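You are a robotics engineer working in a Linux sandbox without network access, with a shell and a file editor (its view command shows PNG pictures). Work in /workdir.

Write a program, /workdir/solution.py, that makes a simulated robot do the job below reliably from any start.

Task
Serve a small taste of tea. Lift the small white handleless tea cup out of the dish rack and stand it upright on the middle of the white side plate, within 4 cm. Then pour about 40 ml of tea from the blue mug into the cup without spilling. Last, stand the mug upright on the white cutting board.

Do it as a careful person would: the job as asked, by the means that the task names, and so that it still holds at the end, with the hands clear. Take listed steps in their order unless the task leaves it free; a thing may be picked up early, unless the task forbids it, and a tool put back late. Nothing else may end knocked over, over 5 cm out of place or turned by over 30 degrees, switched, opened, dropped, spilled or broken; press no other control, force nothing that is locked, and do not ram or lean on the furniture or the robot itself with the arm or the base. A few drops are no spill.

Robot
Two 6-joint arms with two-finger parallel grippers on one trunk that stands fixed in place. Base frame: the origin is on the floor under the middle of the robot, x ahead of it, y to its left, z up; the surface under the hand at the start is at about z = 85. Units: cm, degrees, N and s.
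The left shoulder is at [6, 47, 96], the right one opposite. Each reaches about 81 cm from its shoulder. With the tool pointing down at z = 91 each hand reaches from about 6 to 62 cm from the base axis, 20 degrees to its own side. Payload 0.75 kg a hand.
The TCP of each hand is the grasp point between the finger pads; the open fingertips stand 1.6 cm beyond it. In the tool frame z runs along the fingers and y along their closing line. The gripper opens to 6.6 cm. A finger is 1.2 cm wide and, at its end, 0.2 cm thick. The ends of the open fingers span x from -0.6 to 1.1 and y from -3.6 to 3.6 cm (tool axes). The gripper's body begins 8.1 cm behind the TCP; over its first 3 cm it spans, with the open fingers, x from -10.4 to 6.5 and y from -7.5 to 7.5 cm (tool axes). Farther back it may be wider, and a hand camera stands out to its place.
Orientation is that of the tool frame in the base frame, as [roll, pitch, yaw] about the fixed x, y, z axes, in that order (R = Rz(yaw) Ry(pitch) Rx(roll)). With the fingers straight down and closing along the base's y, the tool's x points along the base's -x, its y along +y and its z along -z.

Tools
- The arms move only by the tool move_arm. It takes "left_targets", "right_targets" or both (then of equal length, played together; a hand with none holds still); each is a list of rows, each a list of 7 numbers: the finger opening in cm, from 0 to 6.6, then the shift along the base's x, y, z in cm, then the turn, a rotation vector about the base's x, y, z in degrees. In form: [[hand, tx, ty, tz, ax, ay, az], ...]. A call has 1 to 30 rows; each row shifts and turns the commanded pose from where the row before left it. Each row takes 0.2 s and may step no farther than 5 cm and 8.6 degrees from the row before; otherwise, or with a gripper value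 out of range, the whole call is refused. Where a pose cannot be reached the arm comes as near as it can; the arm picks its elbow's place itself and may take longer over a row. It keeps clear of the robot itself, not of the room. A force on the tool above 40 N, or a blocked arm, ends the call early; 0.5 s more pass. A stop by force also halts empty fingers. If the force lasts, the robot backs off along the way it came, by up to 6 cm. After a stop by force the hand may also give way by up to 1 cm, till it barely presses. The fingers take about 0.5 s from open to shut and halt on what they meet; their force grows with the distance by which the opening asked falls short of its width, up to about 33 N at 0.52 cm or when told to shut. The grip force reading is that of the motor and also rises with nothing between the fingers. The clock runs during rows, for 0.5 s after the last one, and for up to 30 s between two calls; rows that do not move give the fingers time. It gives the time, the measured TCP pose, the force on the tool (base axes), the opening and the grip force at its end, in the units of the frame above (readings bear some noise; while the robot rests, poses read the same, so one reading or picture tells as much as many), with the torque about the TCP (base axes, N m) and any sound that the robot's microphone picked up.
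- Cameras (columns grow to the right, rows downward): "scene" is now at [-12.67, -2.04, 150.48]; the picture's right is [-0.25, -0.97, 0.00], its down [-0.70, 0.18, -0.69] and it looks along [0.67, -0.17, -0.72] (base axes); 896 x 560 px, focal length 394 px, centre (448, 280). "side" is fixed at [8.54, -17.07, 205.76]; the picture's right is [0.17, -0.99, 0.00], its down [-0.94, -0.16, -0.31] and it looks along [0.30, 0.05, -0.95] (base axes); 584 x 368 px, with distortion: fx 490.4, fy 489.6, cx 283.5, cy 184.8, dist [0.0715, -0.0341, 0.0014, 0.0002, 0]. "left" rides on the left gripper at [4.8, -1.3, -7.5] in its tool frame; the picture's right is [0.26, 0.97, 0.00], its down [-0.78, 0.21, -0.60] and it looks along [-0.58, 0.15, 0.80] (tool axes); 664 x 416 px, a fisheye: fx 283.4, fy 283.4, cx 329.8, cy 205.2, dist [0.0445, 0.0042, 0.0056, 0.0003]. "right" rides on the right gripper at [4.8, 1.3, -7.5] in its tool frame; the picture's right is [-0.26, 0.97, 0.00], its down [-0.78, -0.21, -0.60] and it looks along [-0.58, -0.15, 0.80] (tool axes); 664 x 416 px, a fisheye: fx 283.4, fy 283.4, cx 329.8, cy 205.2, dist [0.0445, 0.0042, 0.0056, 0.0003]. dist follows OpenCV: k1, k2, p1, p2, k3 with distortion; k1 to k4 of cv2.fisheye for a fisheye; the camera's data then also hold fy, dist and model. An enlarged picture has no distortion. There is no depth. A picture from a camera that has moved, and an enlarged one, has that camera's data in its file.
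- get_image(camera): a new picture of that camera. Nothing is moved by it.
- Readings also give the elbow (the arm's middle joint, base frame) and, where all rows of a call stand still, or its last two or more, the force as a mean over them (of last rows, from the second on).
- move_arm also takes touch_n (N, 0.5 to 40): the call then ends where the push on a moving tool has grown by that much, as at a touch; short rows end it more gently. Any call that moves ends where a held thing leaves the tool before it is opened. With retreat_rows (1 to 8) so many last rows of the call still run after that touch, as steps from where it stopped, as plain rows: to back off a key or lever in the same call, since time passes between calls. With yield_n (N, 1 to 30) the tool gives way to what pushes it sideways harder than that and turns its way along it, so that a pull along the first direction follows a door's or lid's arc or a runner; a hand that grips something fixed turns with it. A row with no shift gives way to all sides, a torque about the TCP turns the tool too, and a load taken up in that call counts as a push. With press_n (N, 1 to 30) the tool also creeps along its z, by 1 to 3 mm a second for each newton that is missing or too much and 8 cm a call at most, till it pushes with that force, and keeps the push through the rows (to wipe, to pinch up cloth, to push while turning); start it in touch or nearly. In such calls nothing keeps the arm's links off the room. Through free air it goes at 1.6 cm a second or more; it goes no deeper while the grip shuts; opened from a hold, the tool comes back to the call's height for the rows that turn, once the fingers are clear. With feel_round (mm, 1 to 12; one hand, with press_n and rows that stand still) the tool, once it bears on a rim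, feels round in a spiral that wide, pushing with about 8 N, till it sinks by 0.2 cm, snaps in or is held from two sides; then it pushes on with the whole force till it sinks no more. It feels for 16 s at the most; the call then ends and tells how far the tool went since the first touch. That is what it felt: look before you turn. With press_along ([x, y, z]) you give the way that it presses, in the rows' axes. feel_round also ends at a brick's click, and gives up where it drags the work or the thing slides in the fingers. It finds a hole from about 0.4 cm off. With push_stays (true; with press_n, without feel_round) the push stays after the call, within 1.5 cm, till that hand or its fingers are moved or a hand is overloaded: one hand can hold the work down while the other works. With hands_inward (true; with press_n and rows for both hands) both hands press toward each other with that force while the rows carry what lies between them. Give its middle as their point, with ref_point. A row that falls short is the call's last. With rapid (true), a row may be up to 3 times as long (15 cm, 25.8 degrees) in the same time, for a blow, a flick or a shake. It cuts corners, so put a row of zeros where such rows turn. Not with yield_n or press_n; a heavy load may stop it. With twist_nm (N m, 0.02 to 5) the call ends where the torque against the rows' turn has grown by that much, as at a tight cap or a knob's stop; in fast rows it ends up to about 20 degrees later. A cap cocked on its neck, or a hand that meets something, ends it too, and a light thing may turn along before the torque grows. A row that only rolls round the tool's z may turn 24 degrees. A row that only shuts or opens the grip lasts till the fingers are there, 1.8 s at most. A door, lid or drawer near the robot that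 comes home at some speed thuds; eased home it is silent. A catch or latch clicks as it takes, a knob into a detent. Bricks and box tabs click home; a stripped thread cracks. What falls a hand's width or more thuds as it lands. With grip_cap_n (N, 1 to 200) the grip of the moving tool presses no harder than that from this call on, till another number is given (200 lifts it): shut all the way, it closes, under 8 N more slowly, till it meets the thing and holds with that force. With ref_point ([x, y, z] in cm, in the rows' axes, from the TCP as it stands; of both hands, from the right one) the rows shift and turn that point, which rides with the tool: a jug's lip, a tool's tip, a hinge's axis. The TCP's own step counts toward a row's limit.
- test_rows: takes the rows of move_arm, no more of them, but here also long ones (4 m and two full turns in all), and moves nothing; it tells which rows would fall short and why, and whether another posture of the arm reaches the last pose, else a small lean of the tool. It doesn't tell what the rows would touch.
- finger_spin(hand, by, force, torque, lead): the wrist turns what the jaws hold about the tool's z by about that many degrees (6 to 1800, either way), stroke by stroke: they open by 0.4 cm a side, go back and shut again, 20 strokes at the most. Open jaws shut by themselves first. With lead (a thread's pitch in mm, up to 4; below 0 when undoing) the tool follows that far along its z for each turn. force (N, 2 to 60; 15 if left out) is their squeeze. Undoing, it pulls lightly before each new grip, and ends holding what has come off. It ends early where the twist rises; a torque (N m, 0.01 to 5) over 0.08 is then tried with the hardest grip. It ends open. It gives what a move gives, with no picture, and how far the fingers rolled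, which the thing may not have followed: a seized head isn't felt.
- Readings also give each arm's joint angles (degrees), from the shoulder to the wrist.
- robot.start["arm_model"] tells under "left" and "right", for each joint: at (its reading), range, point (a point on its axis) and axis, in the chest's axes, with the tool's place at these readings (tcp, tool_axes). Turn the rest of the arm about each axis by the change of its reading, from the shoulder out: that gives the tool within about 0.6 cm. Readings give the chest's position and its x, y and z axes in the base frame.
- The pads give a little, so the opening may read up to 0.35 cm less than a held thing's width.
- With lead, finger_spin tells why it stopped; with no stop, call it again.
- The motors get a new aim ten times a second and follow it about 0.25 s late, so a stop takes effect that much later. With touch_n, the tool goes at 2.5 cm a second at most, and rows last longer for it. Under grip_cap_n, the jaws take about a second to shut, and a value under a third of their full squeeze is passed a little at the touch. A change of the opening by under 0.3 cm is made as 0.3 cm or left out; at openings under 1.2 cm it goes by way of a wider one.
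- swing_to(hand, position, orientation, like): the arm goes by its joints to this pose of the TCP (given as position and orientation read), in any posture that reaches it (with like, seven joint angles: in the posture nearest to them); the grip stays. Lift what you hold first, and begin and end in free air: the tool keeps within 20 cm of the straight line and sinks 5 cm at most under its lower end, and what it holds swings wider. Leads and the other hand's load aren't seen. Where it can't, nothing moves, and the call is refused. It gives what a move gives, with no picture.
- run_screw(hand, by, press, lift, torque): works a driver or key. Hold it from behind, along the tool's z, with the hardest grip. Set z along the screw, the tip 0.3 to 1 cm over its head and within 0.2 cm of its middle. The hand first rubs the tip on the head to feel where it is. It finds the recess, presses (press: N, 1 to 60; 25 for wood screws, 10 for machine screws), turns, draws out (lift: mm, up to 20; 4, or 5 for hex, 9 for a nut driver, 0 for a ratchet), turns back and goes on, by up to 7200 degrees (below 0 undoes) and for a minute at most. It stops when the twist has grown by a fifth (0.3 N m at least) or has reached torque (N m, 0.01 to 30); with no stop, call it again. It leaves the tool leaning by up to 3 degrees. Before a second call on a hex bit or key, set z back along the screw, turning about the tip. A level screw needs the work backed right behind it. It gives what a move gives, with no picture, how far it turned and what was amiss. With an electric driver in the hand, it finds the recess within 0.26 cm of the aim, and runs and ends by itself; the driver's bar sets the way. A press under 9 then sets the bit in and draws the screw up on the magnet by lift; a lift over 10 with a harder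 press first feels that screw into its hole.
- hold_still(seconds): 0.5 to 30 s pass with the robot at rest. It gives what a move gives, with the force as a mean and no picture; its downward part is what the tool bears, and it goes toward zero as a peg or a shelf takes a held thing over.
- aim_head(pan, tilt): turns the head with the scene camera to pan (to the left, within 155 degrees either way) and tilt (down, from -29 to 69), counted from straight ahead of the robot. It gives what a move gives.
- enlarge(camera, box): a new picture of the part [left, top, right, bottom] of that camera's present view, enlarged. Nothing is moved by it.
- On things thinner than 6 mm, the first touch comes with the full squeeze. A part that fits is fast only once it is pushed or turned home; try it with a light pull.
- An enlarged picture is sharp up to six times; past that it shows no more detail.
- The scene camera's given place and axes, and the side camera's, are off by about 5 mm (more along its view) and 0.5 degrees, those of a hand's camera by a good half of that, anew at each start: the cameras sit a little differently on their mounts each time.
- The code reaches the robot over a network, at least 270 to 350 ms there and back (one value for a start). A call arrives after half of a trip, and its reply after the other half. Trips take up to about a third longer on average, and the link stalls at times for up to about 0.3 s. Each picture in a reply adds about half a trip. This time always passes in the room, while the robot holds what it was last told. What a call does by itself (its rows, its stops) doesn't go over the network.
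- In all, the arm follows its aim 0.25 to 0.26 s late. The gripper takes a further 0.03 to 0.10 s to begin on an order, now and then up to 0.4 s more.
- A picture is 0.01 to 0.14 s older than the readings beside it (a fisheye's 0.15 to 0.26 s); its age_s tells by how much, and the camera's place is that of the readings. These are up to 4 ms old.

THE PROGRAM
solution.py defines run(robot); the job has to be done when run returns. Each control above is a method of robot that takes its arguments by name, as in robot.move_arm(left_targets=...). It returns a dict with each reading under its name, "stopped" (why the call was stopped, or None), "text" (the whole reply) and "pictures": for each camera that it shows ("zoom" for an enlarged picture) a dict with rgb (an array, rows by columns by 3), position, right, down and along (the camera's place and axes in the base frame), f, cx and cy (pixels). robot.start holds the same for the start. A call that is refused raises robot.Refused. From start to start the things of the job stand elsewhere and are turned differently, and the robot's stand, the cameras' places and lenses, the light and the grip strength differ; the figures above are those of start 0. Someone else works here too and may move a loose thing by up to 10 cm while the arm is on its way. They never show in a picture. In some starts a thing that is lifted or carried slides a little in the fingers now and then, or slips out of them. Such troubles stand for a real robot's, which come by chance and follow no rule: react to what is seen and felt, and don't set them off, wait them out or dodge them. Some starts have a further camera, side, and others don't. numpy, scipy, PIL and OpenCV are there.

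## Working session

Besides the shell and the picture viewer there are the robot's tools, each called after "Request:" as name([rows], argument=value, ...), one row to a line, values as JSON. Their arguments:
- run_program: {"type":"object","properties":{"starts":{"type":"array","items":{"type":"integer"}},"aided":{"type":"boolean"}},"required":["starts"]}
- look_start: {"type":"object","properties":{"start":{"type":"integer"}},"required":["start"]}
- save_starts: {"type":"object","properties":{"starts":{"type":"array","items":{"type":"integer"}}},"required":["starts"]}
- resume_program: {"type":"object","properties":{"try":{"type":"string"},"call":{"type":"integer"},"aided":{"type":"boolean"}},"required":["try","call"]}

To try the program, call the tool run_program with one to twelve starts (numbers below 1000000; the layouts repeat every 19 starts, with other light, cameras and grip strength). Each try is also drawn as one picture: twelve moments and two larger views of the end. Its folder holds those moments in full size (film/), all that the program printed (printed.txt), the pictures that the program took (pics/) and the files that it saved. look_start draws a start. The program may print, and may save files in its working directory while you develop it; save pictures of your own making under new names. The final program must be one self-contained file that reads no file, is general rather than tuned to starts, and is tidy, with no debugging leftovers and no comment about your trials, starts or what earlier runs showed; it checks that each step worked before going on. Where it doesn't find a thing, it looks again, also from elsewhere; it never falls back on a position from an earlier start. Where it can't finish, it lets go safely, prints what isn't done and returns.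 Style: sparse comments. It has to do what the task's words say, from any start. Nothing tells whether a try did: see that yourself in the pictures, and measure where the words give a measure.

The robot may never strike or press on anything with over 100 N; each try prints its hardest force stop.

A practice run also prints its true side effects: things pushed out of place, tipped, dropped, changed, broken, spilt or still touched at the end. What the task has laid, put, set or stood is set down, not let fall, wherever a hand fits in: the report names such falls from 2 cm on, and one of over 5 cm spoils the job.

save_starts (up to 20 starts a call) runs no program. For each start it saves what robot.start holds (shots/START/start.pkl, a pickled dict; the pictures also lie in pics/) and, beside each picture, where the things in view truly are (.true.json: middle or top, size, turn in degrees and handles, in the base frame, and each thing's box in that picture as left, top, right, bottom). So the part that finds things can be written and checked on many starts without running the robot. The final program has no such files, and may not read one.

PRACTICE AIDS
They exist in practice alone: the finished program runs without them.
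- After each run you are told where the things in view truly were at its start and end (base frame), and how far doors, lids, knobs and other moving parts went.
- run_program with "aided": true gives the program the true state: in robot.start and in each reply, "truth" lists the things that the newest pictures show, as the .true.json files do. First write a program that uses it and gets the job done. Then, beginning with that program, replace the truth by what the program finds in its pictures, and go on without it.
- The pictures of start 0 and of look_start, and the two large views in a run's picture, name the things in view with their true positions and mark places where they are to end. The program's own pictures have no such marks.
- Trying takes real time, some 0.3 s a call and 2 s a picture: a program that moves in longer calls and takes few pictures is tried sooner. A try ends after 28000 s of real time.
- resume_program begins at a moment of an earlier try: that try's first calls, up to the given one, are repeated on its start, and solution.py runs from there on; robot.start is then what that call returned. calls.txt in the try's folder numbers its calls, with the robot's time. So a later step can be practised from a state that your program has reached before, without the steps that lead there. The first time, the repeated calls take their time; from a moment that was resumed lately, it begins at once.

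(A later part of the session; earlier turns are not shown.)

```bash
cd /workdir && ls && wc -l src/*.py && cat src/a_geom.py src/c_arm.py
```

```text
arm1.py
build.py
dev.py
dry.py
e1.py
e10.py
e2.py
e3.py
e4.py
e5.py
e6.py
e7.py
e8.py
e9.py
ed.py
kin0.py
lev.py
lib0.py
mont.py
pics
pour_run.sh
pourpics.py
runs
shots
solution.py
src
start0
t.py
tab.py
tab2.py
tm.py
tv1.py
tv2.py
tv3.py
vis0.py
x1.py
  115 src/a_geom.py
  257 src/b_vis.py
  233 src/c_arm.py
  184 src/d_plan.py
  405 src/e_job.py
 1194 total
"""Serve a taste of tea: cup from the rack onto the plate, 40 ml from the mug, mug onto the board."""
from dataclasses import dataclass, replace

import cv2
import numpy as np
from scipy.optimize import brentq, least_squares
from scipy.spatial.transform import Rotation

norm = np.linalg.norm
UP = np.array([0.0, 0.0, 1.0])

COUNTER, COUNTER_FRONT = 85.0, 24.5
SERVING = 40.0
PLATE_RADIUS, PLATE_WELL, PLATE_RIM = 10.0, 0.6, 2.0
BOARD_HALF, BOARD_THICK = np.array([15.0, 9.5]), 1.1
RACK_HALF, RACK_DEPTH, RACK_SHELF, RACK_RAIL, RACK_TIER = 21.3, 22.0, 4.7, 11.3, 35.0


class Setback(Exception):
    """A step did not work; look again and retry."""


class Overload(Setback):
    """A move was stopped by force."""


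@dataclass(frozen=True)
class Kind:
    name: str
    radius: float
    inner: float
    height: float
    depth: float
    edges: tuple


# edges: circles of the rim as (radius, +1 if it is darker outside, else -1)
CUP = Kind('cup', 3.1, 2.8, 7.0, 6.6, ((3.1, 1), (2.8, -1)))
MUG = Kind('mug', 3.9, 3.5, 9.5, 9.1, ((3.82, 1),))
HANDLE = np.array([[4.6, 0, -2.0], [6.0, 0, -2.0], [7.0, 0, -3.2], [7.2, 0, -4.6], [6.7, 0, -6.1],
                   [5.7, 0, -7.1], [4.5, 0, -7.4]])


@dataclass
class Place:
    """Where a thing is; for a vessel, the middle of its rim and the way its handle points."""
    at: np.ndarray
    yaw: float = 0.0


# ---------------------------------------------------------------- geometry

def unit(v):
    return np.asarray(v, float) / norm(v)


def wrap(angle):
    return (angle + 180) % 360 - 180


def heading(angle):
    a = np.radians(angle)
    return np.stack([np.cos(a), np.sin(a), 0 * a], -1)


def bearing(v):
    return np.degrees(np.arctan2(v[1], v[0]))


def apart(a, b):
    return norm((np.asarray(a) - b)[..., :2], axis=-1)


def rot_y(angle):
    c, s = np.cos(np.radians(angle)), np.sin(np.radians(angle))
    return np.array([[c, 0, s], [0, 1, 0], [-s, 0, c]])


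def rot_z(angle):
    c, s = np.cos(np.radians(angle)), np.sin(np.radians(angle))
    return np.array([[c, -s, 0], [s, c, 0], [0, 0, 1]])


def rotation(vector):
    return cv2.Rodrigues(np.radians(np.asarray(vector, float)))[0]


def rotvec(matrix):
    return Rotation.from_matrix(matrix).as_rotvec(degrees=True)


def angle_between(a, b):
    return np.degrees(np.arctan2(norm(np.cross(a, b)), a @ b))


def align(a, b):
    """The least rotation that takes direction a to direction b."""
    axis = np.cross(a, b)
    return rotation(axis / (norm(axis) + 1e-12) * angle_between(a, b))


def across(n):
    a = unit(np.cross(n, [0.13, 0.99, 0.05] if abs(n[1]) < 0.9 else UP))
    return a, np.cross(n, a)


def ring(centre, normal, radius, count):
    a, b = across(normal)
    t = np.arange(count)[:, None] * 2 * np.pi / count
    return centre + radius * (np.cos(t) * a + np.sin(t) * b)


def grid(xs, ys, z):
    return np.stack(np.meshgrid(xs, ys, [z], indexing='ij'), -1)[:, :, 0]


# ---------------------------------------------------------------- arms

class Arm:
    # Shoulder to wrist; near full stretch the joints' friction reads as a large force.
    REACH, COMFORT = 59.3, 56.8

    def __init__(self, robot, side):
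        self.robot, self.side, self.reading = robot, side, robot.start
        model = robot.start['arm_model'][side]
        points, turn = np.array(model['point']), np.sign(model['axis'][0][2])
        self.signs = np.array([turn, 1, 1, turn, 1, turn])
        self.limits = np.delete(model['range'], 2, 0)
        self.shoulder = points[1] + robot.start['chest position']
        self.lengths = [norm(b - a) for a, b in
                        ((points[1], points[3]), (points[3], points[5]), (points[5], np.array(model['tcp'])))]
        upper = points[3] - points[1]
        self.bend = np.degrees(np.arctan2(upper @ heading(turn * model['at'][0]), upper[2])) - model['at'][1]
        self.hand = 1 if side == 'left' else -1
        self.opening = 6.6
        self.offset = np.zeros(3)  # this arm's frame minus the head camera's
        self.leaning = np.zeros(6)  # which way each joint last moved against its friction

    @property
    def joints(self):
        return np.delete(self.reading[self.side + '_joint angles'], 2) * self.signs

    @property
    def position(self):
        return np.array(self.reading[self.side + '_position'], float)

    @property
    def axes(self):
        return Rotation.from_euler('xyz', self.reading[self.side + '_orientation'], degrees=True).as_matrix()

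    @property
    def gap(self):
        return self.reading[self.side + '_opening']

    def forward(self, q):
        base = rot_z(q[0])
        fore = base @ rot_y(q[1] + q[2])
        axes = fore @ rot_z(q[3]) @ rot_y(q[4]) @ rot_z(q[5])
        links = np.c_[(base @ rot_y(q[1] + self.bend))[:, 2], fore[:, 2], axes[:, 2]]
        return self.shoulder + links @ self.lengths, axes

    def stretch(self, position, axes):
        return norm(position - self.lengths[2] * axes[:, 2] - self.shoulder)

    def inverse(self, position, axes, near=np.array([0, 0, 0, 0, 45.0, 0])):
        a, b, c = self.lengths
        wrist = position - c * axes[:, 2] - self.shoulder
        cosine = (wrist @ wrist - a * a - b * b) / (2 * a * b)
        if cosine > 1:
            return None
        elbow = np.arccos(cosine)
        lean = np.arctan2(norm(wrist[:2]), wrist[2]) - np.arctan2(b * np.sin(elbow), a + b * cosine)
        q1, q2, q3 = bearing(wrist), np.degrees(lean) - self.bend, np.degrees(elbow) + self.bend
        m = (rot_z(q1) @ rot_y(q2 + q3)).T @ axes
        q4, q5, q6 = bearing(m[:, 2]), np.degrees(np.arccos(np.clip(m[2, 2], -1, 1))), bearing([-m[2, 0], m[2, 1]])
        ways = near + wrap(np.array([[q1, q2, q3, q4, q5, q6], [q1, q2, q3, q4 + 180, -q5, q6 + 180]]) - near)
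        q = ways[np.abs(ways - near).sum(1).argmin()]
        return q if np.all((q > self.limits[:, 0] + 3) & (q < self.limits[:, 1] - 3)) else None

    def ease(self, position, axes, pivot, limit):
        """Tip the hand about a point of it toward the shoulder, as far as needed to stay in reach."""
        centre = position + axes @ pivot
        wrist, home = position - self.lengths[2] * axes[:, 2] - centre, self.shoulder - centre
        cosine = (wrist @ wrist + home @ home - limit ** 2) / (2 * norm(wrist) * norm(home))
        excess = angle_between(wrist, home) - np.degrees(np.arccos(np.clip(cosine, -1, 1)))
        if excess <= 0:
            return position, axes
        tip = rotation(unit(np.cross(wrist, home)) * min(excess, 25))
        return centre + tip @ (position - centre), tip @ axes

    def leg(self, q, start, end, pivot, pace, limit, long_way):
        change = end[1] @ start[1].T
        twist = bearing([change[0, 0] + change[1, 1], change[1, 0] - change[0, 1]])
        swing = rotvec(change @ rot_z(-twist))
        twist -= long_way * np.copysign(360, twist)
        a, b = (position + axes @ pivot for position, axes in (start, end))
        count = int(max(norm(b - a) / pace, np.hypot(twist, norm(swing)) / (2 + 1.6 * pace))) + 1
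        qs, spare = [q], max(0, self.stretch(*self.forward(q)) - limit)
        for t in np.arange(1, count + 1) / count:
            axes = rotation(swing * t) @ rot_z(twist * t) @ start[1]
            q = self.inverse(*self.ease(a + (b - a) * t - axes @ pivot, axes, pivot, limit + spare * (1 - t)), q)
            if q is None or np.abs(q - qs[-1]).max() > 30:
                return None
            qs.append(q)
        return qs[1:]

    def route(self, poses, pace, pivot=np.zeros(3), q=None, limit=COMFORT):
        """Joint angles along straight lines through the poses, pace cm apart; None if the arm can't follow."""
        qs = [self.joints if q is None else q]
        for start, end in zip([self.forward(qs[0]), *poses], poses):
            leg = (self.leg(qs[-1], start, end, pivot, pace, limit, False)
                   or self.leg(qs[-1], start, end, pivot, pace, limit, True))
            if not leg:
                return None
            qs += leg
        return qs[1:]

    def send(self, rows):
        rows = [[self.opening, *map(float, row)] for row in rows]
        for i in range(0, len(rows), 30):
            self.reading = self.robot.move_arm(**{self.side + '_targets': rows[i:i + 30]})
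            if why := self.reading['stopped']:
                self.leaning[:] = 0
                log('STOP', why, self.position, round(self.stretch(self.position, self.axes), 1)) #D
                raise (Overload if 'force' in why else Setback)(f'the {self.side} arm {why}')

    def trace(self, poses):
        """Shift the command by the steps between these poses."""
        rows = []
        for (p0, r0), (p1, r1) in zip(poses, poses[1:]):
            row = np.r_[p1 - p0, rotvec(r1 @ r0.T)]
            count = int(max(norm(row[:3]) / 4.9, norm(row[3:]) / 8.5)) + 1
            rows += [row / count] * count
        self.send(rows + [np.zeros(6)])

    def command(self, q):
        """The pose to ask for so that the joints, with their sag and friction, rest at q."""
        out = abs(self.lengths[:2] @ np.sin(np.radians([q[1] + self.bend, q[1] + q[2]]))) / 60
        friction = np.array([0.15, 0.25 + 1.05 * out, 0.4, 0.15, 0.2, 0.15])
        return self.forward(q + friction * self.leaning - out * np.array([0, 1.2, 1.2, 0, 0, 0]))

    def drive(self, qs, slowness):
        last, anchor = self.joints, self.joints
        poses = [self.command(last)]
        for goal in qs:
            elbow_step = np.interp(self.stretch(*self.forward(goal)), (50, 58), (8, 2))
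            for q in np.linspace(last, goal, slowness * (int(abs(goal[2] - last[2]) / elbow_step) + 1) + 1)[1:]:
                moved = np.abs(q - anchor) > 0.13
                self.leaning[moved], anchor[moved] = np.sign(q - anchor)[moved], q[moved]
                poses.append(self.command(q))
            last = goal
        self.trace(poses)

    def follow(self, qs):
        for slowness in (1, 2, 3, 3):
            try:
                return self.drive(qs, slowness)
            except Overload:
                if self.stretch(self.position, self.axes) < 55:
                    raise
                qs = qs[np.abs(qs - self.joints).max(1).argmin():]
        raise Setback(f'the {self.side} arm is blocked')

    def run(self, qs, tolerance, corrections=3):
        """Follow a route and correct the end; gives by how much it is still missed."""
        if qs is None:
            raise Setback(f'a pose is out of reach for the {self.side} arm')
        self.follow(qs)
        goal, strain = self.forward(qs[-1])[0], np.zeros(3)
        for _ in range(corrections):
            before = goal - self.position
            if norm(before) < tolerance:
                break
            self.follow(qs[-1:])
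            after = goal - self.position
            strain = (strain + after) * (norm(after - before) < 0.3 * norm(before))
        if norm(strain) > 1:
            self.send([np.r_[-strain / 3, 0, 0, 0]] * 3)
        log(self.side, 'at', self.position, 'miss', goal - self.position, 'corr', _, 'q', self.joints.round().astype(int), 'gap', self.gap, 't', self.reading['time']) #D
        return goal - self.position

    def go(self, poses, pace, tolerance, pivot=np.zeros(3), limit=COMFORT):
        return self.run(self.route(poses, pace, pivot, limit=limit), tolerance)

    def grip(self, opening):
        self.opening = opening
        self.send([np.zeros(6)] * 3)

    def lower(self, most):
        """Sink until the hand lags its command, then take that push off; tells whether it met something."""
        (x, y, top), axes, step, lag = self.position, self.axes, 0.35, 0.0
        while lag < 0.9 and self.position[2] > top - most:
            height = self.position[2]
            self.follow(self.route([(np.array([x, y, height - step]), axes)], 1, limit=60) or [self.joints])
            sunk = height - self.position[2]
            lag = max(0.0, lag + step - 0.08 - sunk * 1.3)
            log('   sunk', round(sunk, 2), self.position) #D
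        if lag >= 0.9:
            self.send([[0, 0, 0.4, 0, 0, 0]] * 2)
        return lag >= 0.9

    def picture(self):
        return self.robot.get_image(camera=self.side)['pictures'][self.side]


@dataclass(frozen=True)
class Grip:
    """A pinch on a vessel's wall, at the angle out from its handle."""
    kind: Kind
    out: float
    flip: int = 1
    lean: float = 0.0

    @property
    def axes(self):
        y = heading(self.out) * self.flip
        return np.c_[np.cross(UP, y), y, -UP] @ rot_y(-self.lean)

    @property
    def point(self):
        if self.lean:  # slanted pads lie on a chord of the wall
            return heading(self.out) * 2.5 + heading(self.out - 90) * 0.4 - UP * 1.0
        return heading(self.out) * (self.kind.radius + self.kind.inner - 0.1) / 2 - UP * 2.2

    @property
    def rim(self):
        """The middle of the rim in the tool frame."""
        return -self.point @ self.axes

    @property
    def opening(self):
        return 2.2 if self.lean else 3.0 if self.kind is MUG else 2.6

    def pose(self, rim, turn):
        return rim + turn @ self.point, turn @ self.axes

    def upright(self, place, raised=0.0):
        return self.pose(place.at + UP * raised, rot_z(place.yaw))

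    def tilted(self, lip, azimuth, tilt):
        """Tipped toward azimuth with the pinch on top and the lowest point of the rim at lip."""
        turn = rot_z(azimuth) @ rot_y(tilt)
        return self.pose(lip - turn[:, 0] * (self.kind.radius - 0.1), turn @ rot_z(180 - self.out))

    def pouring(self, cup, azimuth, tilt):
        height = 1 + CUP.radius / np.tan(np.radians(tilt))
        return self.tilted(cup + UP * height, azimuth, tilt)
```

```bash
cd /workdir && cat src/d_plan.py
```

```text
# ---------------------------------------------------------------- planning

def hand_balls(arm, opening):
    """The gripper as balls (x, y, z, radius) in the tool frame."""
    fingers = [[0.2, s * (opening / 2 + out), z, r] for s in (-1, 1)
               for out, z, r in ((0.1, 1, 0.6), (0.4, -1, 0.8), (0.9, -3.5, 1.3), (1.4, -6, 1.8))]
    rail = [[x, y, -9.8, 1.7] for x in (-1.5, 1.5) for y in (-6, -3, 0, 3, 6)]
    camera = [[4.8, -1.3 * arm.hand, -9, 2.2]]
    bracket = [[-5, 0, -11.5, 2], [-7.5, 0, -11.5, 2], [-10, 0, -11.5, 2.5]]
    return np.array(fingers + rail + camera + bracket + [[0, 0, -14, 4], [0, 0, -19, 4.5]])


def vessel_balls(kind):
    """A vessel as balls about the middle of its rim."""
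    points = np.vstack([ring(-UP * drop, UP, kind.radius - 0.6, 10) for drop in (0.6, kind.height / 2, kind.height - 0.6)])
    points = np.vstack([points, HANDLE]) if kind is MUG else points
    return np.c_[points, np.full(len(points), 0.6)]


def placed(balls, position, axes):
    return np.c_[position + balls[:, :3] @ axes.T, balls[:, 3]]


def beyond(excess):
    """Distance from a solid, given how far a point exceeds each of its bounds."""
    return norm(np.maximum(excess, 0), axis=0) + np.minimum(np.max(excess, 0), 0)


class World(dict):
    """The places of the plate, board, rack, cup and mug in the head camera's frame."""

    def complete(self):
        return all(name in self for name in ('plate', 'board', 'rack', 'cup', 'mug'))

    def clearance(self, balls, skip=()):
        p = balls[:, :3]
        z = p[:, 2] - COUNTER
        board = np.abs((p - self['board'].at) @ rot_z(self['board'].yaw))[:, :2] - BOARD_HALF
        x, y = (p - self['rack'].at).T[:2]
        deep, wide = np.abs(x - RACK_DEPTH / 2) - RACK_DEPTH / 2, np.abs(y) - RACK_HALF
        handle = self['mug'].at + HANDLE @ rot_z(self['mug'].yaw).T
        solids = [('counter', z),
                  ('plate', beyond([apart(p, self['plate'].at) - PLATE_RADIUS, z - PLATE_RIM])),
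                  ('board', beyond([*board.T, z - BOARD_THICK])),
                  ('rack', beyond([deep, wide, z - RACK_RAIL])),
                  ('rack', beyond([deep, wide, RACK_TIER - z])),
                  ('rack', beyond([deep, np.abs(wide + 1.3) - 1.3])),
                  ('mug', norm(p[:, None] - handle, axis=2).min(1) - 0.8)]
        solids += [(k.name, beyond([apart(p, self[k.name].at) - k.radius, p[:, 2] - self[k.name].at[2]]))
                   for k in (CUP, MUG)]
        return min((distance - balls[:, 3]).min() for name, distance in solids if name not in skip)

    def in_rack(self, at):
        x, y = (at - self['rack'].at)[:2]
        return 0 < x < RACK_DEPTH and abs(y) < RACK_HALF

    def on_board(self, at, margin):
        return bool(np.all(np.abs((at - self['board'].at) @ rot_z(self['board'].yaw))[:2] < BOARD_HALF - margin))

    def rim_height(self, kind, at):
        if self.in_rack(at):
            return COUNTER + RACK_SHELF + kind.height
        if apart(at, self['plate'].at) < PLATE_RADIUS:
            return COUNTER + PLATE_WELL + kind.height
        return COUNTER + BOARD_THICK * self.on_board(at, 0) + kind.height


def shifted_by(place, offset):
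    return replace(place, at=place.at + offset)


class Planner:
    """Chooses grips, places and routes for one arm. Plans are tuples that begin with their cost."""
    DETOUR = 20

    def __init__(self, world, arm):
        self.world, self.arm = world, arm

    def strain(self, pose, grip):
        """The cost of gripping in this pose; infinite where it can't be done."""
        stretch = self.arm.stretch(*pose)
        q = self.arm.inverse(*pose) if stretch < Arm.REACH else None
        if q is None:
            return np.inf
        hand = placed(hand_balls(self.arm, grip.opening), pose[0] - self.arm.offset, pose[1])
        room = self.world.clearance(hand, (grip.kind.name, 'counter', 'plate'))
        excess = np.maximum([(stretch - 54) / 2, (abs(q[5]) - 100) / 35, abs(q[3]) / 80, (4 - room) / 1.5], 0)
        return excess @ excess if room > 1 else np.inf

    def room(self, qs, opening, grip=None, skip=()):
        """The least clearance of the hand and of what it holds along a route, once under way."""
        if not qs:
            return -np.inf
        balls = hand_balls(self.arm, opening)
        if grip:
            balls, skip = np.vstack([balls, placed(vessel_balls(grip.kind), grip.rim, grip.axes.T)]), (grip.kind.name,)
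        poses = map(self.arm.forward, qs[1:] or qs)
        return self.world.clearance(np.vstack([placed(balls, p - self.arm.offset, r) for p, r in poses]), skip)

    def roomiest(self, options, pace, grip=None):
        """Of several lists of poses, the first route with ample room, else the one with the most."""
        routes = [self.arm.route(poses, pace, grip.rim if grip else np.zeros(3)) for poses in options]
        return max(routes, key=lambda qs: min(self.room(qs, self.arm.opening, grip), 3))

    def handovers(self, kind, turns, giver):
        """Free places on the counter from which this arm can take the vessel, as (cost, place)."""
        options = []
        xs = COUNTER_FRONT + kind.radius + 1 - giver.offset[0] + np.r_[0, 1, 2:18:2]
        for at in grid(xs, np.arange(-13, 20.0), COUNTER + kind.height).reshape(-1, 3):
            out = bearing(self.arm.shoulder - at)
            for turn in turns:
                place, grip = Place(at, out - turn), Grip(kind, turn, -1)
                pose = grip.upright(shifted_by(place, self.arm.offset))
                if self.arm.stretch(*pose) > Arm.REACH - 1.2:
                    continue
                room = self.world.clearance(placed(vessel_balls(kind), at, rot_z(place.yaw)), (kind.name, 'counter'))
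                if room > 1.2:
                    cost = self.strain(pose, grip) + max(0, 3.5 - room) ** 2 / 2 + abs(at[0] - xs[1]) / 5 + abs(at[1]) / 6
                    options.append((self.DETOUR + cost, place))
        return sorted(options, key=lambda option: option[0])[:240]

    def carry(self, grip, goals, q):
        """(cost, goal, route) from the joint angles q to just above the best of the goals."""
        start, ends = self.arm.forward(q), []
        rim = start[0] + start[1] @ grip.rim
        for cost, goal in goals:
            pose = grip.upright(shifted_by(goal, self.arm.offset))
            cost += self.strain(pose, grip)
            if cost < np.inf:
                ends.append((cost + abs(self.arm.inverse(*pose)[5] - q[5]) / 120, goal))
        floor = COUNTER + self.arm.offset[2] + grip.kind.height
        for cost, goal in sorted(ends, key=lambda end: end[0])[:12]:
            there = shifted_by(goal, self.arm.offset)
            for height in (3.5, 6, 12):
                rise = max(0, floor + height - rim[2])
                over = grip.upright(there, max(2, floor + height - there.at[2]))
                qs = self.arm.route([(start[0] + UP * rise, start[1]), over], 1.6, grip.rim, q)
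                if self.room(qs, 1, grip) > 1.2:
                    down = self.arm.route([grip.upright(there, 2)], 1, grip.rim, qs[-1], Arm.REACH)
                    if down:
                        return cost + height / 4, goal, qs + down
        return np.inf, None, None

    def approach(self, grip, q):
        """(cost, azimuth, route) from the joint angles q to a tilted pose short of the cup."""
        cup = self.world['cup'].at + self.arm.offset
        side_on = bearing(self.world['eye'].at - cup) % 360 - 85
        best = np.inf, None, None
        for aside in (0, -8, 8, -16, 16):
            azimuth = side_on + aside
            tilting = [grip.pouring(cup + UP, azimuth, tilt) for tilt in (READY_TILT, 75, 90)]
            for index, behind in enumerate(self.behind(grip, azimuth)):
                cost = abs(aside) / 8 + index / 4
                qs = cost < best[0] and self.arm.route([behind, self.standoff(grip, azimuth)], 1.6, grip.rim, q)
                tipping = qs and self.arm.route(tilting, 0.6, grip.rim, qs[-1])
                if tipping and np.abs(np.diff(tipping, axis=0)).max() < 12:  # clear of the wrist's dead point
                    room = min(self.room(qs, 1, grip), self.room(tipping, 1, skip=('cup', 'mug')))
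                    cost += max(0, 2.5 - room) * 2
                    if room > 1.2 and cost < best[0]:
                        best = cost, azimuth, qs
        return best

    def behind(self, grip, azimuth):
        """Poses beside the cup in which the mug can turn between carrying and pouring."""
        cup = self.world['cup'].at + self.arm.offset
        return [grip.tilted(cup - heading(azimuth + turn) * 8 + UP * height, azimuth, 22)
                for turn in (-25, -50, 0, -75) for height in (6, 8)]

    def standoff(self, grip, azimuth):
        lip = self.world['cup'].at + self.arm.offset - heading(azimuth - 50) * 2.5 + UP * 6
        return grip.tilted(lip, azimuth, 52)

    def pinch(self, kind, grips, onward):
        """(cost, grip) for taking a free-standing vessel so that the plan onward(grip, q) is cheapest."""
        place, best = shifted_by(self.world[kind.name], self.arm.offset), (np.inf, None)
        costs = [self.strain(grip.upright(place), grip) for grip in grips]
        for cost, grip in sorted(zip(costs, grips), key=lambda pair: pair[0]):
            if cost < best[0]:
                lift = self.arm.route([grip.upright(place, LIFT)], 4, grip.rim, self.arm.inverse(*grip.upright(place)))
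                cost += onward(grip, lift[-1])[0] if lift else np.inf
                best = min(best, (cost, grip), key=lambda plan: plan[0])
        return best
```

```bash
cd /workdir && cat src/e_job.py
```

```text
# ---------------------------------------------------------------- the job

LIFT = 4.0
CUP_GRIPS = [Grip(CUP, out, flip) for out in range(0, 360, 30) for flip in (-1, 1)]
MUG_GRIPS = [Grip(MUG, s * out, flip) for s in (-1, 1) for out in range(60, 180, 22) for flip in (-1, 1)]
POUR_GRIPS = [Grip(MUG, s * out, -1) for s in (-1, 1) for out in (60, 75, 90, 105, 120)]
HEAD_VIEWS = (-6, 45), (-25, 50), (15, 50)


class Job:
    def __init__(self, robot):
        self.robot = robot
        self.left, self.right = self.arms = Arm(robot, 'left'), Arm(robot, 'right')
        self.world = World()
        self.view = None
        self.held = None
        self.in_mug, self.in_cup = None, 0.0
        self.lag = 0.0  # degrees of tilt that a dose needs beyond the model's

    def planner(self, arm):
        return Planner(self.world, arm)

    # ---- looking

    def glance(self):
        self.view = self.robot.get_image(camera='scene')['pictures']['scene']
        self.world['eye'] = Place(np.array(self.view['position'], float))

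    def zoom(self, centre, radius):
        half = self.view['f'] * radius / norm(centre - self.view['position'])
        uv, size = project(self.view, centre), self.view['rgb'].shape[1::-1]
        box = np.r_[np.clip(uv - half, 0, np.subtract(size, 16)), np.clip(uv + half, 16, size)]
        return self.robot.enlarge(camera='scene', box=[int(v) for v in box])['pictures']['zoom']

    def examine(self, kind, guess, span):
        """Look closely for a standing vessel near guess and note it; gives the picture and the rim as fitted."""
        guess = np.r_[guess[:2], self.world.rim_height(kind, guess)]
        pic = self.zoom(guess - UP * (kind is MUG) * 2, kind.radius + 3 + span / 2)
        rim, _, quality = fit_vessel(pic, kind, guess, UP, span, 0.3, 1)
        log('   examine', kind.name, guess, rim, round(quality, 2)) #D
        if quality < 0.35:
            return None
        eye = pic['position']
        self.world[kind.name] = Place(eye + (rim - eye) * (guess[2] - eye[2]) / (rim[2] - eye[2]))
        return pic, rim

    def locate_cup(self):
        """Search where the cup was last, then the rack, then the whole counter."""
        if 'cup' in self.world and (found := self.examine(CUP, self.world['cup'].at, 2.5)):
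            return found
        areas = [(self.world['rack'].at + [8, 0, RACK_SHELF], (6, 17))]
        areas += [(np.array([38, y, COUNTER + 0.3]), (14, 17)) for y in (15, -15, -45)]
        for centre, span in areas:
            centre = centre + UP * CUP.height
            score, at, _ = search_outline(self.zoom(centre, 22), centre, span, [circles(CUP.edges)], 0.1, 0.12, 0.15)
            log('   cup search', round(score, 2), at) #D
            if score > 0.3 and (found := self.examine(CUP, at, 1.2)):
                return found
        return None

    def locate_mug(self):
        score, place = find_mug(self.view)
        found = score > 0.4 and self.examine(MUG, place.at, 1.5)
        if found:
            self.world['mug'].yaw = find_handle(*found)
            tea, seen = read_tea(found[0], MUG, found[1])
            self.in_mug = tea if seen else self.in_mug
            log('   mug', self.world['mug'], 'tea', round(tea, 1), seen) #D
        return found

    def locate_furnishings(self):
        """Update the plate, board and rack where they show; gives the names of those that don't."""
        missing = []
        for name, find, least in (('plate', find_plate, 0.5), ('board', find_board, 0.5), ('rack', find_rack, 0.45)):
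            score, place = find(self.view)
            log('  ', name, round(score, 2), place) #D
            if score > least:
                self.world[name] = place
            else:
                missing.append(name)
        return missing

    def survey(self):
        for arm in self.arms:
            self.park(arm)
        for pan, tilt in HEAD_VIEWS:
            self.robot.aim_head(pan=pan, tilt=tilt)
            self.glance()
            missing = self.locate_furnishings()
            if not missing:
                mug, cup = self.locate_mug(), self.locate_cup()
                missing = [name for name, found in (('mug', mug), ('cup', cup)) if not found]
            if not missing:
                if self.in_cup:
                    self.read_cup(*cup)
                return
        raise Setback('not found: ' + ', '.join(missing))

    def read_cup(self, pic, rim):
        tea, seen = read_tea(pic, CUP, rim)
        log('   cup holds', round(tea, 1), seen) #D
        self.in_cup = tea if seen else min(self.in_cup, tea)
        return seen

    def sight(self, arm, kind):
        """Find the vessel with the hand's camera and correct the arm's frame by it."""
        place = self.world[kind.name]
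        rim, normal, quality = fit_vessel(arm.picture(), kind, place.at + arm.offset, UP, 3, 2, 5)
        log('   sight', kind.name, rim - place.at, normal * 57.3, round(quality, 2)) #D
        if quality < 0.5 or angle_between(normal, UP) > 14:
            raise Setback(f'the {kind.name} is not where it was')
        rim = arm.position + align(normal, UP) @ (rim - arm.position)
        before, arm.offset = arm.offset, rim - place.at
        log('   offset', arm.offset) #D
        if apart(before, arm.offset) > 2.6:
            arm.offset = (before + arm.offset) / 2
            raise Setback(f'the {kind.name} has shifted')
        return shifted_by(place, arm.offset)

    # ---- moving

    def park(self, arm):
        home = arm.shoulder + [19, 1.5 * arm.hand, 16]
        if norm(arm.position - home) < 5:
            return
        pose = home, Grip(CUP, 90).axes
        if not self.world.complete():
            arm.go([pose], 3.5, 4)
            return
        if arm.position[0] > self.world['rack'].at[0]:
            clear = np.r_[arm.position[:2], COUNTER + RACK_RAIL + 6]
            arm.go([(clear, arm.axes), (clear - [10, 0, 0], arm.axes)], 1, 2, limit=Arm.REACH)
        here, back = arm.position, unit((home - arm.position) * [1, 1, 0])
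        ways = [[(here + UP * max(0, COUNTER + z - here[2]) + back * d, arm.axes), pose]
                for z, d in ((18, 3), (22, 6), (18, 0), (14, 6))]
        arm.run(self.planner(arm).roomiest(ways, 3.5), 4)

    def reach(self, arm, pose, lead):
        """Bring the open hand to the pose by way of a point lead away from it."""
        position, axes = pose
        back = unit((arm.shoulder - position) * [1, 1, 0])
        ways = [[(position + lead + back * d + UP * h, axes), pose] for d, h in ((0, 0), (6, 2), (14, 4))]
        arm.opening = 6.6
        arm.run(self.planner(arm).roomiest(ways, 3), 0.8)

    def clasp(self, arm, grip, place, lead):
        """Close on the vessel's wall; gives the vessel's place as the hand then has it."""
        position, axes = grip.upright(place)
        arm.opening = grip.opening
        arm.go([(position + lead, axes)], 1.2, 0.25, limit=Arm.REACH - 0.8)
        miss = arm.run(arm.route([(position, axes)], 0.7, limit=Arm.REACH), 0.3, corrections=1)
        if miss[2] < -1.5:
            arm.go([(position + lead, axes)], 1, 1, limit=Arm.REACH)
            raise Setback(f'the fingers did not get down over the wall of the {grip.kind.name}')
        arm.grip(0)
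        arm.leaning[:] = 0
        self.held = arm, grip
        log('   gap', arm.gap, arm.position - position) #D
        return shifted_by(place, arm.position - position)

    def check_held(self, arm, grip):
        if grip.lean:
            holding = 0.2 < arm.gap < 1.6
        else:
            centre, normal = arm.position + arm.axes @ grip.rim, arm.axes @ grip.axes[2]
            rim, found, quality = fit_vessel(arm.picture(), grip.kind, centre, normal, 1.2, 1, 6)
            log('   held', (rim - centre) @ arm.axes, found @ arm.axes * 57.3, round(quality, 2), arm.gap) #D
            holding = quality > 0.25 or (grip.kind is MUG and arm.gap > 0.25)
        if not holding:
            self.held = None
            raise Setback(f'the {grip.kind.name} is not in the hand')

    def take(self, arm, grip):
        place = shifted_by(self.world[grip.kind.name], arm.offset)
        self.reach(arm, grip.upright(place, 6), UP * 4)
        place = self.clasp(arm, grip, self.sight(arm, grip.kind), UP * 4.4)
        arm.go([grip.upright(place, LIFT)], 0.6, 0.5, grip.rim)
        self.check_held(arm, grip)

    def take_from_rack(self):
        """Reach in at a slant between the tiers, pinch the cup's side and draw it out over the rail."""
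        arm, slant, inward = self.right, 42, heading(0)

        def slanted(place):
            for lean in range(42, 53):
                grip = Grip(CUP, slant + 90, 1, lean)
                if arm.stretch(*grip.upright(place)) < Arm.REACH:
                    return grip
            raise Setback('the cup is too deep in the rack')
        place = shifted_by(self.world['cup'], arm.offset)
        look = place.at + UP * 4.5 - heading(slant) * 4, slanted(place).axes
        self.reach(arm, look, UP * 2 - inward * 10)
        place = self.sight(arm, CUP)
        grip = slanted(place)
        place = self.clasp(arm, grip, place, UP * 3.5 - heading(slant) * 1.2)
        lift = RACK_RAIL - RACK_SHELF + 0.8
        arm.go([grip.upright(place, lift)], 0.8, 0.2, grip.rim, Arm.REACH)
        truth(self, 'lifted') #D
        self.check_held(arm, grip)
        out = self.world['cup'].at[0] - self.world['rack'].at[0] + CUP.radius + 2
        arm.go([grip.upright(shifted_by(place, -inward * out), lift + 0.3)], 1, 1, grip.rim, Arm.REACH)
        truth(self, 'drawn') #D
        self.check_held(arm, grip)
        return grip

    def goals(self, arm, kind, final=True):
        """Where this arm may stand the vessel, as (cost, place): its final place, or one for the other arm."""
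        other = self.planner(self.right if arm is self.left else self.left)
        if not final:
            return self.planner(self.left).handovers(MUG, (-105, -90, -75, 75, 90, 105), arm)
        support = self.world['plate' if kind is CUP else 'board'].at
        at = np.r_[support[:2], self.world.rim_height(kind, support)]
        short = unit((arm.shoulder - at) * [1, 1, 0])
        options = [(2 * d, Place(at + short * d, yaw)) for d in (0, 1) for yaw in range(0, 360, 10 if kind is CUP else 30)]
        if kind is CUP:
            return options + [(cost, replace(place, yaw=yaw)) for cost, place in other.handovers(CUP, (0,), arm)[:60]
                              for yaw in range(0, 360, 15)]
        return options + other.handovers(MUG, (-150, -110, -70, 70, 110, 150, 180), arm)

    def put(self, arm, grip, final=True):
        """Carry the vessel to its goal, see that nothing has moved meanwhile, and set it down."""
        for _ in range(4):
            cost, goal, qs = self.planner(arm).carry(grip, self.goals(arm, grip.kind, final), arm.joints)
            log('carry', grip, round(cost, 1), goal) #D
            arm.run(qs, 0.4)
            before = dict(self.world)
            self.glance()
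            self.locate_furnishings()
            if all(apart(before[name].at, self.world[name].at) < 1.5 for name in ('plate', 'board')):
                break
        self.check_held(arm, grip)
        if not arm.lower(4.5):
            raise Setback(f'the {grip.kind.name} met nothing to stand on')
        self.world[grip.kind.name] = goal
        self.release(arm, grip)

    def release(self, arm, grip):
        arm.grip(grip.opening)
        arm.leaning[:] = 0
        self.held = None
        back = unit(arm.axes[:, 2] * [1, 1, 0]) * -1.5 if grip.lean else 0
        arm.go([(arm.position + UP * 6 + back, arm.axes)], 1, 1.5)

    def transfer(self, kind, grips, final=True):
        plans = []
        for arm in self.arms:
            planner, goals = self.planner(arm), self.goals(arm, kind, final)
            plans.append((*planner.pinch(kind, grips, lambda grip, q: planner.carry(grip, goals, q)), arm))
        cost, grip, arm = min(plans, key=lambda plan: plan[0])
        log('transfer', [(round(p[0], 1), p[1] and (p[1].out, p[1].flip)) for p in plans]) #D
        if not grip:
            raise Setback(f'no way to move the {kind.name}')
        self.take(arm, grip)
        self.put(arm, grip, final)

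    # ---- pouring

    def measure_lip(self, arm, grip):
        """The mug's lip relative to the cup's rim, and its tilt, from the head's camera and the hand's."""
        found = self.examine(CUP, self.world['cup'].at, 2)
        if not found:
            raise Setback('the cup is not where it was')
        cup, hand_pic = self.world['cup'].at, arm.picture()
        rim, normal = arm.position + arm.axes @ grip.rim, arm.axes @ grip.axes[2]
        held, held_normal, quality = fit_vessel(hand_pic, MUG, rim, normal, 1.2, 1, 6)
        log('   held', (held - rim) @ arm.axes, held_normal @ arm.axes * 57.3, round(quality, 2), arm.gap, 'tilt read', round(angle_between(normal, UP), 1), 'hand', round(angle_between(held_normal, UP), 1)) #D
        if quality > 0.3:
            rim, normal = held, held_normal
        # Each estimate of mug minus cup, with its weights
        estimates = [(rim - arm.offset - cup, np.eye(3) / 1.0 ** 2)]
        below, _, quality = fit_rim(hand_pic, whiteness(hand_pic), cup + arm.offset, UP, CUP.edges[1:], 2, 1.5, 4)
        log('   by arm', estimates[0][0], 'by hand cam', rim - below, round(quality, 2)) #D
        if quality > 0.25:
            estimates.append((rim - below - UP * 0.8, np.diag([0.5, 0.5, 1.0]) @ np.diag([8, 8, 1.0])))
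        pic = self.zoom(cup + UP * 4, 9)

        def fused():
            return np.linalg.solve(sum(w for _, w in estimates), sum(w @ d for d, w in estimates))
        fits = [fit_vessel(pic, MUG, cup + fused(), rot_z(turn) @ normal, 2, 0.7, 5) for turn in (0, -4, 4)]
        seen, seen_normal, quality = max(fits, key=lambda fit: fit[2])
        for f in fits: log('   by head', f[0] - cup, 'tilt', round(angle_between(f[1], UP), 1), 'az', round(bearing(f[1]), 1), round(f[2], 2)) #D
        if quality > 0.35:
            view = unit(seen - pic['position'])
            estimates.append((seen - cup, 25 * np.eye(3) - 24 * np.outer(view, view)))
            normal = seen_normal
        downhill = unit(normal * normal[2] - UP)
        return fused() + downhill * (MUG.radius - 0.1), angle_between(normal, UP)

    def pour(self, grip):
        arm = self.left
        self.take(arm, grip)
        planner = self.planner(arm)
        _, azimuth, qs = planner.approach(grip, arm.joints)
        arm.run(qs, 0.6)
        for _ in range(3):
            before = self.world['cup'].at
            self.glance()
            self.locate_furnishings()
            if not self.locate_cup():
                raise Setback('the cup is out of sight')
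            if apart(before, self.world['cup'].at) < 1.5:
                break
            arm.go([planner.standoff(grip, azimuth)], 1.2, 0.6, grip.rim)
        if self.cup_miss() > 3.3:
            raise Setback('the cup is off the middle of the plate')

        spout = UP * (1 + CUP.radius / np.tan(np.radians(READY_TILT)))
        shift, tilt = arm.offset + UP * 1.2, READY_TILT
        for _ in range(5):
            for _ in range(4):
                arm.go([grip.pouring(self.world['cup'].at + shift, azimuth, READY_TILT)], 0.8, 0.3, grip.rim)
                lip, tilt = self.measure_lip(arm, grip)
                miss = spout - lip
                log('lip miss', miss, 'tilt', round(tilt, 1)) #D
                if norm(miss[:2]) < 0.5 and -0.7 < miss[2] < 0.4:
                    break
                shift = shift + miss
            else:
                raise Setback('the lip would not line up with the cup')
            wanted = SERVING - self.in_cup if self.in_cup > 0.4 * SERVING else 0.78 * SERVING - self.in_cup
            peak = dose_peak(self.in_mug, wanted) + self.lag
            cup, before = self.world['cup'].at + shift, self.in_cup
            self.in_cup += wanted
            arm.trace([grip.pouring(cup, azimuth, t)
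                       for t in [READY_TILT, *dose_tilts(READY_TILT, peak - tilt + READY_TILT)]])
            arm.send([np.zeros(6)] * 12)
            found = self.examine(CUP, self.world['cup'].at, 1)
            if not found:
                raise Setback('the cup is out of sight')
            self.read_cup(*found)
            poured = max(self.in_cup - before, 0.5)
            log('DOSE tea', round(self.in_mug, 1), 'wanted', round(wanted, 1), 'peak', round(peak, 1), 'tilt', round(tilt, 1), 'poured', round(poured, 1), 'total', round(self.in_cup, 1), 'lag', round(peak - dose_peak(self.in_mug, poured), 1)) #D
            self.lag = peak - dose_peak(self.in_mug, poured)
            self.in_mug -= poured
            if self.served():
                break
        ways = [[planner.standoff(grip, azimuth), behind] for behind in planner.behind(grip, azimuth)]
        arm.run(planner.roomiest(ways, 1.2, grip), 1)
        self.put(arm, grip)

    # ---- order of work

    def cup_miss(self):
        return apart(self.world['cup'].at, self.world['plate'].at)

    def served(self):
        return self.in_cup > SERVING - 4

    def remaining(self):
        known = self.world.complete()
        steps = (('the cup on the middle of the plate', known and self.cup_miss() < (3.3 if self.in_cup else 2.5)),
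                 ('the tea in the cup', self.served()),
                 ('the mug on the board', known and self.world.on_board(self.world['mug'].at, MUG.radius + 1.5)))
        return [step for step, done in steps if not done]

    def advance(self):
        step = self.remaining()[0]
        log('STEP', step) #D
        if 'plate' in step:
            if self.world.in_rack(self.world['cup'].at):
                self.put(self.right, self.take_from_rack())
            else:
                self.transfer(CUP, CUP_GRIPS)
        elif 'tea' in step:
            planner = self.planner(self.left)
            cost, grip = planner.pinch(MUG, POUR_GRIPS, planner.approach)
            log('pour plan', round(cost, 1), grip) #D
            if grip and self.in_mug:
                self.pour(grip)
            else:
                self.transfer(MUG, MUG_GRIPS, final=False)
        else:
            self.transfer(MUG, MUG_GRIPS)

    def let_go(self):
        """Stand whatever is held in a safe place."""
        if not self.held:
            return
        arm, grip = self.held
        try:
            self.check_held(arm, grip)
            self.put(arm, grip, final=grip.kind is CUP or self.served())
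        except Setback:
            if self.held:
                rim, turn = arm.position + arm.axes @ grip.rim, arm.axes @ grip.axes.T
                arm.go([grip.pose(rim, align(turn[:, 2], UP) @ turn)], 1, 1, grip.rim, Arm.REACH)
                arm.lower(rim[2] - grip.kind.height - COUNTER + 3)
                self.release(arm, grip)


def run(robot):
    job = Job(robot)
    for _ in range(14):
        try:
            job.let_go()
            job.survey()
            if not job.remaining():
                print(f'Done: about {job.in_cup:.0f} ml in the cup.')
                return
            job.advance()
        except (Setback, robot.Refused) as setback:
            print('Setback:', setback)
            log('SETBACK', setback) #D
    print('Not done:', ', '.join(job.remaining()))
```

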